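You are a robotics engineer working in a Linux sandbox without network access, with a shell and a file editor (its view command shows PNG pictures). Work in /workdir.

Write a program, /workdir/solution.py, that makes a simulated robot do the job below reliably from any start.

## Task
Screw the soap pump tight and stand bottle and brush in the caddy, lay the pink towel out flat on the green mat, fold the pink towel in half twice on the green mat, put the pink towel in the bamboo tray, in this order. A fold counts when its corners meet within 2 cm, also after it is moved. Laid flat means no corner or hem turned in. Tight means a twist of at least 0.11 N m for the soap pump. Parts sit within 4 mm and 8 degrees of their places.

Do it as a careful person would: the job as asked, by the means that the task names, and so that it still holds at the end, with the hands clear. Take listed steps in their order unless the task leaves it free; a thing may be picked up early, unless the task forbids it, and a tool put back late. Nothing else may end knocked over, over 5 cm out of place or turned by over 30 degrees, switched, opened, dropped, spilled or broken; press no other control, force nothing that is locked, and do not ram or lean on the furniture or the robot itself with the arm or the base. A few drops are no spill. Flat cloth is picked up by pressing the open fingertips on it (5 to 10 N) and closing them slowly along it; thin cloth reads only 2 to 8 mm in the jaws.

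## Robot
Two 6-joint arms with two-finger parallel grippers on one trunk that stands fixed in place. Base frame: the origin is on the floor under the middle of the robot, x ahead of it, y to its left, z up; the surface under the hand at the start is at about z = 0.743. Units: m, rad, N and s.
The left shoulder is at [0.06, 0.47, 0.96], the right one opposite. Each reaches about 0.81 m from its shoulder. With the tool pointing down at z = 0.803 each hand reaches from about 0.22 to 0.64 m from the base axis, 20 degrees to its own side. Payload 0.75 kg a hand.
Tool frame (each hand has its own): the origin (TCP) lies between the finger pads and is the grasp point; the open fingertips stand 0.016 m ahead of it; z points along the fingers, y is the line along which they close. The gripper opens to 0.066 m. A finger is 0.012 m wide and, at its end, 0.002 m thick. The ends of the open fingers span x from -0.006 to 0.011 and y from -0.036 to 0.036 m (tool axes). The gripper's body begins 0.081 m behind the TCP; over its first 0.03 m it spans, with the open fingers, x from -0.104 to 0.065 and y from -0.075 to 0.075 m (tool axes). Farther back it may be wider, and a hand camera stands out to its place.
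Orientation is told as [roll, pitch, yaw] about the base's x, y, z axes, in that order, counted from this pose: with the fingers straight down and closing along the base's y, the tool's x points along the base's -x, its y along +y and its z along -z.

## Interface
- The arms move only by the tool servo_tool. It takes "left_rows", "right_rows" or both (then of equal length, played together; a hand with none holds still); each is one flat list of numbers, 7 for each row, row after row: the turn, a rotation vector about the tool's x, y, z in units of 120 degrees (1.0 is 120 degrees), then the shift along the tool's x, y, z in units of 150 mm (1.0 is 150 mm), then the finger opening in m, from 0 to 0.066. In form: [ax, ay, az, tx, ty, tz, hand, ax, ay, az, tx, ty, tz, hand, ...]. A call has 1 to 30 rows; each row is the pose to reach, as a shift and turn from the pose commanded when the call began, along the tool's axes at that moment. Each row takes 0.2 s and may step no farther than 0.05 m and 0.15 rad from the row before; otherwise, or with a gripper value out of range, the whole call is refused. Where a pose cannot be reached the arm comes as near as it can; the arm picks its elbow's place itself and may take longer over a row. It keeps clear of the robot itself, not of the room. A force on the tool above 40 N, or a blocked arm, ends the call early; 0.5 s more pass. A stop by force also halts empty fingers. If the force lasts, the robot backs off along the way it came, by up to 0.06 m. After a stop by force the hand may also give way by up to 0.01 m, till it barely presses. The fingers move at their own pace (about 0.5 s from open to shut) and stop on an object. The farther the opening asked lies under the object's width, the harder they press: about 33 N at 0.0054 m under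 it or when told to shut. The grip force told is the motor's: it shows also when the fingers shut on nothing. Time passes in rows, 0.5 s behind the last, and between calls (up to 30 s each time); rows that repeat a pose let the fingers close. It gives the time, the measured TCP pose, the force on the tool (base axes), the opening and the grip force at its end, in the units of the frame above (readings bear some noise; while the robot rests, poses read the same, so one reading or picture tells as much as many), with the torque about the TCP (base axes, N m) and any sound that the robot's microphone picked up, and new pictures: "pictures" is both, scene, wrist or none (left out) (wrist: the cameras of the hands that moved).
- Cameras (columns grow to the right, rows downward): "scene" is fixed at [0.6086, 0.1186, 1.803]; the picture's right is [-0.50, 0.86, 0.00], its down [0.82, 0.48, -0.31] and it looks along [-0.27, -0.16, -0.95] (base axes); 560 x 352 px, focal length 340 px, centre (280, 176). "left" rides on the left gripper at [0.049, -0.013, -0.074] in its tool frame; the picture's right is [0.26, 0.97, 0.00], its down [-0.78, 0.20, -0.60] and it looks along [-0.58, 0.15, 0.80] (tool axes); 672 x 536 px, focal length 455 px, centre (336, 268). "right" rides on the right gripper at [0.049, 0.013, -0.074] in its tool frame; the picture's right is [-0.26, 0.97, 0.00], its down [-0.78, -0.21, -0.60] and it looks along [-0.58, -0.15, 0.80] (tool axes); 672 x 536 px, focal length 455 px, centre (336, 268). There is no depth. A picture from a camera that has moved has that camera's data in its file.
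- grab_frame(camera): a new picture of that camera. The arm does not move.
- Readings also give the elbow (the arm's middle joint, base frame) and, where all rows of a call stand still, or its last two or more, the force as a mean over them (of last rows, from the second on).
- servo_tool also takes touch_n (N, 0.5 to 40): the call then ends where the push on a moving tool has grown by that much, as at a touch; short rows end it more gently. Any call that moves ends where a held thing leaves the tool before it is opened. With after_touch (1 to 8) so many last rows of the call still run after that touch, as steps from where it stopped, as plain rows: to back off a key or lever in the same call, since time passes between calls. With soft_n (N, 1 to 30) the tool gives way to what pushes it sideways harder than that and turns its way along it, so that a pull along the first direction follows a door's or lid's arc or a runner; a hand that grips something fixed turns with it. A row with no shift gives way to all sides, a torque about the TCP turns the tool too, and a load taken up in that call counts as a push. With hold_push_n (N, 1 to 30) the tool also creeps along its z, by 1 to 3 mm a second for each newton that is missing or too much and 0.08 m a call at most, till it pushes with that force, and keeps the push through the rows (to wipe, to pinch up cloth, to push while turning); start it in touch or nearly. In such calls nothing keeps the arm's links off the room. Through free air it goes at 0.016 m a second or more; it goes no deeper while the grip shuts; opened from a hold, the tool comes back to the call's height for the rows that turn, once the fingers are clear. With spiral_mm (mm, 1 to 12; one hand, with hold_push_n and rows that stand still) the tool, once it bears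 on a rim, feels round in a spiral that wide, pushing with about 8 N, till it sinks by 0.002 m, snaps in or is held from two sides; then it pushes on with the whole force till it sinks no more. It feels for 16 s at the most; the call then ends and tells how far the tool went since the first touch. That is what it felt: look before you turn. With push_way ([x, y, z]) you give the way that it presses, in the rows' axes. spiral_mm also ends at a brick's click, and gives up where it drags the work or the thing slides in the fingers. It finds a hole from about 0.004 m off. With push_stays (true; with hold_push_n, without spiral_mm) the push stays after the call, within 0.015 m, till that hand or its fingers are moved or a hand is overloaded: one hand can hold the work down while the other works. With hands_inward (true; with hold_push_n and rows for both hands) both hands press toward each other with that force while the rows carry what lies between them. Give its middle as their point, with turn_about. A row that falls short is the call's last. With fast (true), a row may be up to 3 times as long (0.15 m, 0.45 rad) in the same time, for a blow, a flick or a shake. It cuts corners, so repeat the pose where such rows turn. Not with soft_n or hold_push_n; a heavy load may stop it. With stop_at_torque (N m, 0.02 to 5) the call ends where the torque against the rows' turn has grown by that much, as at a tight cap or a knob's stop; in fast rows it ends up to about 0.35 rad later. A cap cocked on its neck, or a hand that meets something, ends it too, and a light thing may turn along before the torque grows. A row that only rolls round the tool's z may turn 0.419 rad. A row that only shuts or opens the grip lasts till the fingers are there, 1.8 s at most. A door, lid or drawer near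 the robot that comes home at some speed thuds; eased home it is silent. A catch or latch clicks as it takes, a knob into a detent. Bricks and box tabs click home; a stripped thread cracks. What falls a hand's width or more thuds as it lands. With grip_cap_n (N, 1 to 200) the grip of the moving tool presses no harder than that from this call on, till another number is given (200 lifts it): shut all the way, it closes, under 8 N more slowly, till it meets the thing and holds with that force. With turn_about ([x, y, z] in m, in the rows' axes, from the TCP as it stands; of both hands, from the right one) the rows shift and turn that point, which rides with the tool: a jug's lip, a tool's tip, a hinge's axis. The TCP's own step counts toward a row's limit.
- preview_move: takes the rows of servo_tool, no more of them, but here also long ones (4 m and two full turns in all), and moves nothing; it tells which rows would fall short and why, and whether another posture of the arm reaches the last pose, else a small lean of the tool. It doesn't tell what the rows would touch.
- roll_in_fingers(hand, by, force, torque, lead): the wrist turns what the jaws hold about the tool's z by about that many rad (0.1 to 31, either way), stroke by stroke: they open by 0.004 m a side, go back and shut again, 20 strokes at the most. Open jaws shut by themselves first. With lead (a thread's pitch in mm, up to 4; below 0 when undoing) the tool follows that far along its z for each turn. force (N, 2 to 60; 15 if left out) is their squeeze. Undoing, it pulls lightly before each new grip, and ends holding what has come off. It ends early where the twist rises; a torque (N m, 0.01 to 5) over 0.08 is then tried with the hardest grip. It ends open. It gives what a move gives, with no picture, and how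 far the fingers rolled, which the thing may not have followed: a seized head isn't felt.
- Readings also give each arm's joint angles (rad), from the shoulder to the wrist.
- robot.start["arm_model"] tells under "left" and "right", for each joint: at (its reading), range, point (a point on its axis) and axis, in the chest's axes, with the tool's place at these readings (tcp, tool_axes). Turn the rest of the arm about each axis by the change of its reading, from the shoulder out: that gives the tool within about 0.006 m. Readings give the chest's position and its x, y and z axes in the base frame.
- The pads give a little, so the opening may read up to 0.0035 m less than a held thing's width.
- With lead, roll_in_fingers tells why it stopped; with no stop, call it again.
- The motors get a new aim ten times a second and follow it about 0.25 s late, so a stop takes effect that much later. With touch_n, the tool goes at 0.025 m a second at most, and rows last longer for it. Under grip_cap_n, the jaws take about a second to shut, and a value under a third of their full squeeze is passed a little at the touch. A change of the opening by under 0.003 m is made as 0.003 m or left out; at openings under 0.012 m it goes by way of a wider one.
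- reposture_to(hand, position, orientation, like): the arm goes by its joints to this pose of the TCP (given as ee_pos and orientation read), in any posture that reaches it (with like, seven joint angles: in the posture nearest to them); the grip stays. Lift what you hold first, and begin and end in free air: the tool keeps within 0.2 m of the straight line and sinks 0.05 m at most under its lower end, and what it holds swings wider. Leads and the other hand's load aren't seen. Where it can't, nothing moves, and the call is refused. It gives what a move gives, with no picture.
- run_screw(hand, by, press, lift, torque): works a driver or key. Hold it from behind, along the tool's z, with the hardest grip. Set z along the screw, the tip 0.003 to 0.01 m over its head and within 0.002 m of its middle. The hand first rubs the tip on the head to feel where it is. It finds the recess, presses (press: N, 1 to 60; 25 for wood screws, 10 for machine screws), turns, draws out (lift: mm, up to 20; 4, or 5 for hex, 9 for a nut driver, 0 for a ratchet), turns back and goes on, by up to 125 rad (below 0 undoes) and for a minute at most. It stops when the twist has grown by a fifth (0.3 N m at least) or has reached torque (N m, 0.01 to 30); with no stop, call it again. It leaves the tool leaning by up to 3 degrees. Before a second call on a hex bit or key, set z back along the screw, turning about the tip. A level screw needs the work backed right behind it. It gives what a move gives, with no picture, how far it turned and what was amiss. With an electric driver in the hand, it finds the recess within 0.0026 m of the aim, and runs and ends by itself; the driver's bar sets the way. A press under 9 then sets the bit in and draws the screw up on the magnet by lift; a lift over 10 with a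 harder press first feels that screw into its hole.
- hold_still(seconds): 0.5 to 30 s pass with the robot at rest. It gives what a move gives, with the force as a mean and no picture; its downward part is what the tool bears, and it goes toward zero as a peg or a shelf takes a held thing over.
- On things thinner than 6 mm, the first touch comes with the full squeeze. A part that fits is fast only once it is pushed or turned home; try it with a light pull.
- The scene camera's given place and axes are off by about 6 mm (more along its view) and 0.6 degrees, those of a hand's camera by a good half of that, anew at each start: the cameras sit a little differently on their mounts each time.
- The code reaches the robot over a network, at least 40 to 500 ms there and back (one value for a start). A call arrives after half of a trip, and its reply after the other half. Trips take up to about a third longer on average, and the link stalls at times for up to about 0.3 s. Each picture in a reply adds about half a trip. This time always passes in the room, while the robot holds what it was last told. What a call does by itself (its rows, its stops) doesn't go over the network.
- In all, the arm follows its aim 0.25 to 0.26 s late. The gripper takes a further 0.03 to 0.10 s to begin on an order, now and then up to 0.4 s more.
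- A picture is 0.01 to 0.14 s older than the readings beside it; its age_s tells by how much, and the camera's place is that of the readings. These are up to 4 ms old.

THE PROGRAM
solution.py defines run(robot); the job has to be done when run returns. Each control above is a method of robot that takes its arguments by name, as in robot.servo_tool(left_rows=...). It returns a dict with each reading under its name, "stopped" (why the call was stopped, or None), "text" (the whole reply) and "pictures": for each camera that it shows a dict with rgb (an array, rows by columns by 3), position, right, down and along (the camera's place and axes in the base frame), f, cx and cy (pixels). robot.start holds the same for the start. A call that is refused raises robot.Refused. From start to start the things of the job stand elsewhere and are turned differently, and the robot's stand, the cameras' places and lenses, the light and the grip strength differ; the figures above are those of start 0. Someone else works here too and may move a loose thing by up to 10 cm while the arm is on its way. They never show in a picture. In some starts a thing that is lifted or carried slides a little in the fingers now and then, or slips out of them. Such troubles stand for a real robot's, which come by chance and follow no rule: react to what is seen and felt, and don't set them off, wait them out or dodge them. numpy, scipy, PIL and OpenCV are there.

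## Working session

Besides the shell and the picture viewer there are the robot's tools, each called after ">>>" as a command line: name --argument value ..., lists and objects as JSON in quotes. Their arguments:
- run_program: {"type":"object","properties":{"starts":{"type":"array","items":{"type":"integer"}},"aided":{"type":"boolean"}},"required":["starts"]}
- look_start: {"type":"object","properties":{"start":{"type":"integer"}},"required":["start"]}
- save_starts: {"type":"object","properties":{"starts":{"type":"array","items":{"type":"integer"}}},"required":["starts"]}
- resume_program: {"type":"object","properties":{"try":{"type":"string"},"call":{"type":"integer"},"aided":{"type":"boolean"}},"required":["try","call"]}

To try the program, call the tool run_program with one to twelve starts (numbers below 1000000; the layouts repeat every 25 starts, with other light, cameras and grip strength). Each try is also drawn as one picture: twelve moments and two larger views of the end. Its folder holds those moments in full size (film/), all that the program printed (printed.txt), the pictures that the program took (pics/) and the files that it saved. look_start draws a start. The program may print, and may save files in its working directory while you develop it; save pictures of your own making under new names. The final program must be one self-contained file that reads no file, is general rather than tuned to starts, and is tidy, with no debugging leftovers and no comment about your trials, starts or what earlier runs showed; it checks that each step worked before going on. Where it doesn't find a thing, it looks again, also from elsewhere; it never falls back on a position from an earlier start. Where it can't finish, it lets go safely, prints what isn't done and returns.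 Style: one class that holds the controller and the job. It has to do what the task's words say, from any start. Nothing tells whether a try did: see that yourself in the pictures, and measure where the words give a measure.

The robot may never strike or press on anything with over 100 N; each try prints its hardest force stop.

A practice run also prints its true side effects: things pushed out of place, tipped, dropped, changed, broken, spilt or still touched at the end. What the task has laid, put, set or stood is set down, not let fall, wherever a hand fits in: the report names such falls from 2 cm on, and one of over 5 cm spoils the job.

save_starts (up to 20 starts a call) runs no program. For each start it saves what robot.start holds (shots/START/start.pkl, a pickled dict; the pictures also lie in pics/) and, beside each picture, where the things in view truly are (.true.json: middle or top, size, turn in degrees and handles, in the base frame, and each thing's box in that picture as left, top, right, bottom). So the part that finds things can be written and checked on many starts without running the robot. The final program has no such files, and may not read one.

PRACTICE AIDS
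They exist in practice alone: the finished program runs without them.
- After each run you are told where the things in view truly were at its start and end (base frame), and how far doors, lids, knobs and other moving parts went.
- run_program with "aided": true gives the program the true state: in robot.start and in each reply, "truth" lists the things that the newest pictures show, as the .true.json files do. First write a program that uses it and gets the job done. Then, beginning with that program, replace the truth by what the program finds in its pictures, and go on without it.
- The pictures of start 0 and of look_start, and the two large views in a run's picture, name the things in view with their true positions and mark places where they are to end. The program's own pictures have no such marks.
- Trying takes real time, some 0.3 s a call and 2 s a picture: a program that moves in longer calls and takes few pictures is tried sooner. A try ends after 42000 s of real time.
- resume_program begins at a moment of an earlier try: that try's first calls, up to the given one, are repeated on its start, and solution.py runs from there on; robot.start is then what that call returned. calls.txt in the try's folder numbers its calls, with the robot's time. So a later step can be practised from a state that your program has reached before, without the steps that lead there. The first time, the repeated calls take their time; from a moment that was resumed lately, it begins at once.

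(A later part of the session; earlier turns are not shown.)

```bash
cd /workdir/dev; sed -n 244,298p src/p_towel.py; cat src/c_cloth.py
```

```text
        raise RuntimeError("the towel could not be picked up")

    def take_lowest_corner(self, holder, taker, bite):
        """Lifts the towel clear by one hand, and the other takes its lowest corner from below. Returns how far down that hung."""
        side = SIDE[holder]
        below = np.array([0.38, 0.1 * side, 0.99])
        self.carry_cloth({holder: [at_height(below, 1.08), at_height(below, 1.45)]}, step=0.045)
        for aside in (0.0, -0.5, 0.4):
            view = self.watch(taker, below, 0.38, 1.5, 1.65 * side)
            if pink_mask(view).sum() < 4000:
                self.carry_cloth({holder: [at_height(below, 1.3)]})
                view = self.look(taker)
            first, plumb = lowest_ray(view), (self.fingertip(holder), UP)
            tip = meeting_point([first, plumb], [1, 0.01])
            axes = tool_axes(self.outward(taker, tip) + aside * side, np.pi / 2)
            self.swing(taker, tip - 0.03 * UP - 0.16 * axes[:, 2], axes)
            tip = meeting_point([first, plumb, lowest_ray(self.look(taker))], [1, 0.01, 3])
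            self.move(taker, tip - 0.015 * UP - 0.075 * axes[:, 2], step=0.025)
            view = self.look(taker)
            tip = meeting_point([first, plumb, lowest_ray(view)], [1, 0.01, 3])
            aim = hanging_middle(view, tip, axes[:, 2], bite) + 0.004 * axes[:, 2] - PAD_X * axes[:, 0]
            self.say("tip", mm(tip), mm(aim - tip)); self.tw()
            path = self.line(taker, aim - 0.015 * UP, step=0.025)
            self.follow({taker: path + path[-1:] + self.line(taker, aim + bite * UP, step=0.014, start=path[-1])})
            self.set_fingers(taker, 0.0, 4, grip_cap_n=200)
            self.say("length", int(1000 * norm(tip - plumb[0])), "width", mm(self.width(taker))); self.tw()
            if self.width(taker) > 0.001:
                return norm(tip - plumb[0])
            self.move(taker, tip - 0.13 * axes[:, 2], opening=OPEN)
        raise RuntimeError("the towel's corner could not be taken")

    def take_diagonal(self, sheet):
        """Passes the towel from hand to hand until they hold opposite corners. Returns the span that makes it taut."""
        holder, span = self.grab_heap(sheet), 0.465
        for enough, bite in ((0.49, 0.024), (0.455, 0.024), (0.45, 0.024), (1.0, 0.06), (1.0, 0.024), (0.45, 0.024), (0.43, 0.024)):
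            taker, side = HANDS[holder == "left"], SIDE[holder]
            length = self.take_lowest_corner(holder, taker, bite)
            if length > 0.37:
                self.carry_cloth({holder: [self.fingertip(holder) + [0, 0.04 * side, -0.09]]})
            else:
                self.carry_cloth({holder: [self.fingertip(taker) + length * np.array([0, 0.65 * side, 0.5])]})
                self.set_fingers(holder, OPEN)
            stopped = self.turn_down({hand: np.array([0.36, 0.15 * SIDE[hand], 1.1]) for hand in HANDS})
            if stopped or not self.holds_cloth(taker):
                raise RuntimeError("the towel slipped from the fingers")
            if length > enough and self.holds_cloth(holder):
                return span
            self.set_fingers(holder, OPEN)
            holder, span = taker, 0.487
        raise RuntimeError("the towel's corners were not found")

    def lay_out(self, side, span, height, drop, axes=None):
        """Lays the towel on the mat by the corners of a long edge, which ends on the near (-1) or far (1) side."""
        ahead = np.clip(0.4 - self.mat[0], -0.02, 0.02) + side * (drop - TOWEL[0] / 2)
        self.lay_down({hand: self.on_mat(ahead, SIDE[hand] * span / 2 - 0.019, height) for hand in HANDS},

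# ---------------------------------------------------------------- the towel in pictures

def finger_mask(view):
    """The part of a hand camera's picture that its own fingers hide."""
    mask = np.zeros(view.rgb.shape[:2], np.uint8)
    if view.name != "scene":
        for edges in finger_edges(view.opening).reshape(2, 3, 2, 3):
            ends = project(view.mount, edges)
            far = ends[:, 0] + 2000 * unit(ends[:, 1] - ends[:, 0])
            cv2.fillConvexPoly(mask, cv2.convexHull(np.int32([ends[0, 0], ends[2, 0], far[0], far[2]])), 1)
    return cv2.dilate(mask, np.ones((13, 13), np.uint8)) > 0


def pink_mask(view):
    bright, red, blue = colours(view.rgb, view.white)
    pink = (red > 0.12) & (red + blue > 0.14) & (blue > -0.12) & (bright * np.expm1(red) > 0.05)
    return (opened(pink, 3) > 0) & ~finger_mask(view)


def cloth_map(views, z):
    """Two maps of the table: where the towel is, and where it surely is not. Later views overrule earlier ones."""
    cloth, bare = np.zeros((2,) + GRID.shape[:2], bool)
    for view in views:
        pixels = project(view, GRID + z * UP)
        pink = pink_mask(view)
        bright = colours(view.rgb, view.white)[0]
        clear = ((green_mask(view.rgb) > 0) | (bright > 0.5)) & ~finger_mask(view)
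        known = cv2.morphologyEx((clear | pink).astype(np.uint8), cv2.MORPH_CLOSE, np.ones((7, 7), np.uint8))
        known = within(pink, pixels) & (sample(known.astype(np.float32), pixels) > 0.99)
        pink = sample(pink.astype(np.float32), pixels) > 0.5
        cloth, bare = np.where(known, pink, cloth), np.where(known, ~pink, bare)
    parts = blobs(cloth, 150)
    if not parts:
        raise RuntimeError("the towel is not in view")
    return binary_fill_holes(parts[0]), bare


def cloth_tip(cloth, direction, near=None):
    """The point of the cloth that lies farthest in a direction, and the way from it into the cloth."""
    points = GRID[cloth]
    if near is not None:
        points = points[norm(points[:, :2] - near[:2]) < 0.06]
    if len(points) < 50:
        raise RuntimeError("the towel's corner is not in view")
    for _ in range(2):
        tip = points[np.argsort(points @ direction)[-3:]].mean(0)
        direction = unit(tip - points[norm(points - tip) < 0.035].mean(0))
        points = points[norm(points - tip) < 0.05]
    return tip, -direction


def edge_strength(view, start, direction, z):
    """How clearly an edge runs across the cloth from a point, about in a direction."""
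    image = np.log(cv2.GaussianBlur(view.rgb.sum(2, dtype=np.float32), (0, 0), 0.6) + 10)
    inside = cv2.erode(pink_mask(view).astype(np.uint8), np.ones((5, 5), np.uint8)).astype(np.float32)
    best = 0.0
    for angle in heading(direction) + np.radians(np.arange(-14, 15, 2)):
        pixels = project(view, at_height(start, z) + np.arange(0.015, 0.06, 0.002)[:, None, None] * level(angle)
                         + np.arange(-0.006, 0.0061, 0.002)[:, None] * level(angle + np.pi / 2))
        weight = sample(inside, pixels).min(1)
        best = max(best, np.ptp(np.diff(sample(image, pixels), axis=1).T @ weight / (weight.sum() + 3)))
    return best


def top_flap(view, middle):
    """Of a towel laid down by two opposite corners: the side on which the upper flap's tip lies, and that tip.

    The upper flap's edge runs on across the lower one from the notch between the two tips."""
    cloth = cloth_map([view], MAT_Z + LAYER)[0]
    tips = {hand: cloth_tip(cloth & (SIDE[hand] * (GRID[..., 1] - middle) > 0), level(np.pi - 0.35 * SIDE[hand]))[0]
            for hand in HANDS}
    rim = GRID[tuple(np.int32(outline(cloth)).T[::-1])]
    span = tips["left"] - tips["right"]
    share, depth = (rim - tips["right"]) @ span / (span @ span), (rim - tips["right"]) @ np.cross(unit(span), UP)
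    notch = rim[np.argmax(np.where((share > 0.2) & (share < 0.8) & (depth < 0.11), depth, -1))]
    hand = max(HANDS, key=lambda hand: edge_strength(view, notch, notch - tips[hand], MAT_Z + LAYER))
    return hand, tips[hand]


def sheet_of(cloth):
    """The smallest rectangle round the cloth: its pose and size, and the cloth's own corners in it."""
    points = GRID[cloth] + MAT_Z * UP
    axes = about_z(wrap(np.radians(cv2.minAreaRect(np.float32(points[:, :2]))[2]), np.pi / 2))
    local = points @ axes
    low, high = np.percentile(local, [0.5, 99.5], axis=0)
    corners = {(i, k): points[np.argsort(local @ [i, k, 0])[-3:]].mean(0) for i in (-1, 1) for k in (-1, 1)}
    return SimpleNamespace(middle=axes @ (low + high) / 2, axes=axes, size=(high - low)[:2] / 0.99 + CELL,
                           corners=corners, points=points, area=len(points) * CELL ** 2)


def corner_angle(sheet, corner):
    """The angle between the cloth's two edges at a corner."""
    distance = norm(sheet.points - sheet.corners[corner])
    return np.sum((distance > 0.04) & (distance < 0.08)) * CELL ** 2 / ((0.08 ** 2 - 0.04 ** 2) / 2)


def has_open_edge(sheet, side):
    """Whether a whole long edge with two free corners lies on the near (-1) or far (1) side."""
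    length = norm(sheet.corners[side, 1] - sheet.corners[side, -1])
    return (sheet.area > 0.58 * TOWEL.prod() and abs(length - TOWEL[1] + 0.015) < 0.035
            and all(1.25 < corner_angle(sheet, (side, k)) < 2.0 for k in (-1, 1)))


def lies_flat(sheet):
    """Whether the cloth shows the towel's full size, with four sharp corners."""
    gaps = [norm(corner - sheet.middle - sheet.axes @ [i * TOWEL[0] / 2, k * TOWEL[1] / 2, 0])
            for (i, k), corner in sheet.corners.items()]
    return sheet.area > 0.975 * TOWEL.prod() and max(gaps) < 0.016


def stack_corner(view, guess, ways):
    """Near a guess, between hems that face two ways: the corner of the top layer, and that of all layers together.

    Seen from the top layer outward, its hem is the first place where the picture darkens sharply."""
    steps = np.arange(-0.08, 0.06, 0.0005)
    pixels = project(view, guess + steps[:, None, None] * ways[0] + steps[:, None] * ways[1])
    shade = np.log(sample(view.rgb.sum(2, dtype=np.float32), pixels) + 10)
    bare = sample(pink_mask(view).astype(np.float32), pixels) < 0.5
    if bare[40:70, 40:70].mean() > 0.3 or bare[-30:, -30:].mean() < 0.7:
        raise RuntimeError("the towel's corner is not where it should be")
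    hems = []
    for shade, bare in ((shade.T, bare.T), (shade, bare)):
        fall = np.maximum(-gaussian_filter(shade, (3, 1.3), order=(0, 1)), 0)
        sharp = fall - (np.roll(fall, 5, 1) + np.roll(fall, -5, 1)) / 2 > 0.016
        last = np.argmax(bare & (steps > -0.05), 1)
        hems.append(steps[[np.minimum(np.argmax((sharp | bare) & (steps > -0.05), 1) + 2, last), last]])
    corners = np.full((2, 2), -0.025)
    for k in (0, 1) * 3:
        along = steps - corners[0, 1 - k]
        for layer, band in enumerate((np.abs(along + 0.015) < 0.01, np.abs(along + 0.024) < 0.012)):
            places, reach = hems[k][layer, band], along[band]
            half = len(places) // 2
            slant = np.median((places[-half:] - places[:half]) / (reach[-half:] - reach[:half]))
            corners[layer, k] = np.clip(np.median(places - np.clip(slant, -0.2, 0.2) * reach), -0.04, 0.055)
    return guess + corners[0] @ ways, guess + corners.max(0) @ ways


def lowest_ray(view):
    """The line of sight to the lowest point of the hanging towel."""
    parts = blobs(pink_mask(view), 500)
    if not parts:
        raise RuntimeError("the towel slipped from the fingers")
    ray = unit(rays(view, outline(parts[0])))
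    return view.position, unit(ray[np.argsort(ray[:, 2])[:8]].mean(0))


def hanging_middle(view, tip, way, height):
    """The hanging towel's tip, shifted across a way of approach toward the middle of the cloth within a height over it."""
    ray = rays(view, np.argwhere(pink_mask(view))[::7, ::-1])
    offsets = view.position + ray * ((tip - view.position) @ way / (ray @ way))[:, None] - tip
    across = np.cross(way, UP)
    aside = np.r_[0, offsets[(offsets[:, 2] < height) & (norm(offsets) < 0.07)] @ across]
    return tip + np.clip(aside.mean(), -0.016, 0.016) * across


def meeting_point(lines, weights):
    """The point nearest to several lines, each given as (origin, direction)."""
    across = [weight * (np.eye(3) - np.outer(way, way)) for (_, way), weight in zip(lines, weights)]
    return np.linalg.solve(sum(across), sum(matrix @ origin for matrix, (origin, _) in zip(across, lines)))
```

```bash
cd /workdir/dev; cat devbase.py; cat /tmp/tl.sh; ls /tmp/src_0*; ls ../runs | sed 's/_start.*//' | uniq -c
```

```text
# ======================= development only =======================
import pickle, time, os, sys
np.set_printoptions(precision=4,suppress=True,linewidth=170)
def mm(v): return np.round(np.asarray(v)*1000,1)
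OPTIONS={}
class TimeUp(BaseException): pass
class Dev(Job):
    cap=4500; cycle=0; bugs=0
    def __init__(self,robot):
        self.resumed=robot.start['time_s']>0.5
        self.t0=time.time(); self.lags=[]; self.views=[]; self.verbose=False
        if self.resumed:
            s0=pickle.load(open('/workdir/shots/0/start.pkl','rb')); real=robot.start
            robot.start={**s0,**real,'pictures':s0['pictures'],'arm_model':s0['arm_model']}
        super().__init__(robot)
        try: self.variant=int(os.getcwd().split('start')[-1])
        except Exception: self.variant=0
        self.key='%.4f_%.4f_%.1f'%(robot.start['left_ee_pos'][0],robot.start['right_ee_pos'][1],robot.start['pictures'].get('scene',{}).get('f',0))
        self.truths={t['name']:t for t in robot.start.get('truth',[])}
    def say(self,*a):
        with open('log.txt','a') as f: print('[%5.1f]'%self.reading['time_s'],*a,file=f)
        if a and str(a[0]).isupper() and a[0]!='TOWEL': print('[%5.1f r%4.0f]'%(self.reading['time_s'],time.time()-self.t0),*a,flush=True)
    def truth(self,name,cam='scene'):
        if cam: self.look(cam)
        return self.truths.get(name)
    def look(self,name):
        v=super().look(name)
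        for t in self.reading.get('truth',[]): self.truths[t['name']]=t
        d={k:w for k,w in vars(v).items() if k!='rgb'}; d['t']=self.reading['time_s']; d['truth']=self.reading.get('truth'); d['n']=len(self.views)
        d['pose']={h:self.pose(h) for h in HANDS}; d['white']=self.white.get(name); d['mat']=self.mat; d['width']={h:self.width(h) for h in HANDS}
        os.makedirs('v',exist_ok=True); cv2.imwrite('v/%03d_%s.png'%(d['n'],name),v.rgb[...,::-1]); self.views.append(d); v.n=d['n']
        pickle.dump(self.views,open('views.pkl','wb')); return v
    def follow(self,paths,openings=None,free=True,**o):
        if time.time()-self.t0>self.cap: raise TimeUp()
        before={h:self.read_joints(h) for h in paths}
        s=super().follow(paths,openings,free,**o)
        for h in paths:
            a=self.arm[h]
            if not s and not o and free: self.lags.append((h,before[h],self.read_joints(h),a.command.copy(),a.way.copy(),np.array(paths[h][-2] if len(paths[h])>1 else before[h])-paths[h][-1]))
            if self.verbose or s: self.say(h,len(paths[h]),'at',mm(self.pose(h)[0]),'err',mm(self.pose(h)[0]-forward(a.links,paths[h][-1])[0]),'F',self.reading[h+'_contact_force'],'w',mm(self.width(h)),(s or '')[:200])
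        return s
    def state(self,name):
        pickle.dump({k:v for k,v in vars(self).items() if k not in('variant','robot','reading','t0','views','lags','resumed')},open(name+'.pkl','wb')); self.say('state',name,'time',self.reading['time_s'])
    def restore(self,path): vars(self).update(pickle.load(open('/workdir/runs/'+path+'.pkl','rb')))
    def adopt(self,path,sync=HANDS):
        self.restore(path)
        for h in HANDS:
            a=self.arm[h]; q=self.read_joints(h); a.goal=self.joints(h); a.command=q-sag_and_friction(a.links,q)[0]; a.way=np.zeros(6); a.bias*=0
            a.opening=self.width(h) if self.width(h)>.02 else 0.
            if h in sync: self.resync(h)
    def quick(self):
        f='/workdir/dev/cal/'+self.key+'.pkl'
        if os.path.exists(f):
            c=pickle.load(open(f,'rb')); self.mat,self.scene_error,self.white=c[:3]
            for h in HANDS:
                self.resync(h); self.arm[h].offset,self.arm[h].camera=c[3][h]; self.arm[h].goal=self.arm[h].goal+self.arm[h].offset
            self.follow({h:self.line(h,at_height(self.goal(h)[0],1.05)) for h in HANDS}); self.park(*HANDS)
        else:
            self.calibrate()
            pickle.dump((self.mat,self.scene_error,self.white,{h:(self.arm[h].offset,self.arm[h].camera) for h in HANDS}),open('cal_'+self.key+'.pkl','wb'))
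        self.say('mat',self.mat)
    def tw(self):
        t=self.truth('pink towel')
        if t: self.say('TOWEL',np.int32(mm(t['own_corners'])).tolist(),t['lies_open'],t['top_z'],'tips',[np.int32(mm(self.pose(h)[0]+self.pose(h)[1]@FINGERTIP)).tolist() for h in HANDS],[float(mm(self.width(h))) for h in HANDS])
        return t
    def mark(self,name):
        t=self.truth('pink towel')
        if t: self.say('@'+name,[np.round(mm(t['own_corners']),1).tolist(),{h:mm(self.pose(h)[0]+self.pose(h)[1]@FINGERTIP).tolist() for h in HANDS},{h:float(mm(self.width(h))) for h in HANDS}])
    def true_pose(self,shape):
        t=self.truths.get({'brush':'nail brush','caddy':'stone caddy',FILLED.name:'stone caddy','tray':'bamboo tray',DISPENSER.name:'soap bottle'}.get(shape.name,shape.name))
        return t
    def seen(self,shape,pose,quality=None,before=None):
        t=self.true_pose(shape)
        if pose is None: self.say('  see',shape.name,'NONE'); return
        c=placed(pose,np.array({'soap pump':[.0055,0,.0215],'caddy':[0,0,.017],FILLED.name:[0,0,.017],'brush':[0,0,.033],'tray':[0,0,.011]}.get(shape.name,[0,0,.054])))
        self.say('  see',shape.name,mm(pose[0]).tolist(),'tilt %.0f'%np.degrees(np.arccos(np.clip(pose[1][2,2],-1,1))),'err',t and mm(c-t['centre']).tolist(),'' if quality is None else 'q %.2f'%quality,'' if before is None else 'moved %s'%mm(pose[0]-before[0]).tolist())
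    def truth_line(self,*shapes):
        if not self.truths: return
        self.look('left'); self.say('  true',*[(s.name[-5:],np.int32(mm(t['centre'])).tolist(),t['yaw'],t['tilt']) for s in shapes for t in [self.true_pose(s)] if t],'F',self.reading['left_contact_force'],'T',self.reading['left_ft_torque'])
    def option(self,name,*values):
        v=values[OPTIONS.get(name,lambda n,c:0)(self.variant,self.cycle)%len(values)]; self.say('option',name,v); return v
    def pushing(self): return self.variant%3!=2
    def tail(self):
        return ' | '.join(l for l in self.reading['text'].split('\n') if not l.startswith(('left_','right_','chest','time_s','truth')))[:500]
    def done(self): pickle.dump(self.lags,open('lags.pkl','wb'))
    order=None
    def note_flat(self):
        t=self.truth('pink towel')
        if t:
            C=np.array(t['own_corners']); self.order=[int(np.argmax(C[:,:2]@w)) for w in ([-1,-1],[1,-1],[1,1],[-1,1])]
            self.say('FLAT',t['lies_open'],self.laid_by); self.say('order',self.order); self.mark('flat')
        self.state('flat%d'%self.cycle)
    def report(self,name):
        t=self.truth('pink towel')
        if not t or not self.order: return
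        C=np.array(t['own_corners'])[self.order]; D=norm(C[:,None,:2]-C[:,:2])
        if name=='FOLD1': self.say(name,np.int32(mm([C[2]-C[3],C[1]-C[0]])).tolist())
        else: self.say(name,mm(D.max()),np.int32(mm(C-C[0])).tolist())
    def fold_long(self,*a):
        try: return super().fold_long(*a)
        finally: self.report('FOLD1'); self.state('fold1_%d'%self.cycle)
    def fold_across(self,*a):
        try: self.corner=super().fold_across(*a); return self.corner
        finally: self.report('FOLD2'); self.state('fold2_%d'%self.cycle)
    def stow(self,*a):
        try: return super().stow(*a)
        finally: self.report('TRAY')
    def trouble(self,e):
        import traceback
        self.say('RETRY',repr(e),[f.name for f in traceback.extract_tb(e.__traceback__)][1:]); self.tw()
        if self.steps_done>=3: self.cycle+=1
        if not isinstance(e,RuntimeError):
            self.bugs+=1; self.say('BUG',traceback.format_exc()[-700:])
            if self.bugs>1: raise TimeUp()
    def probe(self,name,spot):
        axes=tool_axes(self.outward('right',spot)); rows=[]
        self.trace({'right':[spot+.06*UP,spot+.034*UP]},{'right':[axes]*2},openings={'right':.014})
        for height in np.arange(.028 if name!='floor' else .01,-.013,-.003):
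            self.trace({'right':[spot+height*UP]},{'right':[axes]},.008,free=False)
            rest=placed(self.pose('right'),FINGERTIP)[2]-spot[2]; rows.append([float(mm(height)),float(mm(rest)),self.reading['right_contact_force'][2]])
            if rest-height>.009: break
        self.say('probe',name,[mm(spot).tolist(),rows]); self.trace({'right':[spot+.06*UP]},{'right':[axes]})
    def side_looks(self,top,outer,floor,frame):
        yaw=heading(frame[:,0]); self.say('side',[mm(floor).tolist(),round(float(yaw),3)])
        for distance,slant,bearing in ((.22,.95,1.5+yaw),(.17,.85,2.7)):
            try: self.say('sideview',self.watch('right',outer,distance,slant,bearing).n)
            except RuntimeError: pass
        c=at_height(top,floor[2]); self.travel('right',c+.15*UP,tool_axes(self.outward('right',c)))
        for name,d in (('corner',[-.022,.022,0]),('edge',[-.022,.11,0]),('middle',[-.15,.08,0])): self.probe(name,c+frame@d)
        if self.variant%2: self.probe('floor',at_height(floor+frame@[.128,0,0],floor[2]))
        self.rise('right'); self.mark('patted')
Failure=RuntimeError
#!/bin/bash
for r in "$@"; do echo == $r; awk '/FILLED|FAILED/{f=1} f' /workdir/runs/$r/log.txt | grep -E "\] (sheet|heap|length|flap|FLAT|FOLD|TRAY|RETRY|REOPEN|SUCCESS|TIMEUP)" | sed -E 's/np.True_/T/g; s/np.False_/F/g; s/True/T/g; s/False/F/g; s/ +/ /g; s/RuntimeError//; s/\[.put_towel_away., .put_towel_away., /[/; s/ 743. \]/]/; s/\.[0-9]\]/]/' | cut -c1-130 | awk '/length/{printf "%s L%s/%s",(p?"":$1), $3,$5; p=1; next} /heap 0/{next} /flap/{printf " flap %s\n",$3; p=0; next} {if(p)print ""; p=0; print}'; done
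/tmp/src_023:
a_head.py
b_things.py
c_cloth.py
j_motion.py
m_things.py
p_towel.py

/tmp/src_024:
a_head.py
b_things.py
c_cloth.py
j_motion.py
m_things.py
p_towel.py

/tmp/src_025:
a_head.py
b_things.py
c_cloth.py
j_motion.py
m_things.py
p_towel.py

/tmp/src_026:
a_head.py
b_things.py
c_cloth.py
j_motion.py
m_things.py
p_towel.py

/tmp/src_027:
a_head.py
b_things.py
c_cloth.py
j_motion.py
m_things.py
p_towel.py
z_run.py

/tmp/src_028:
a_head.py
b_things.py
c_cloth.py
j_motion.py
m_things.py
p_towel.py
z_run.py

/tmp/src_029:
a_head.py
b_things.py
c_cloth.py
j_motion.py
m_things.py
p_towel.py
z_run.py
      1 002
      1 004
      2 005
      2 006
      2 007
      6 008
      3 009
      6 010
      1 011
      1 012
     12 013
      4 014
      6 015
      6 016
     12 017
      1 018
      1 019
     12 020
     12 021
     12 022
     12 023
     12 024
     12 025
      1 026
     12 027
     12 028
     12 029
```

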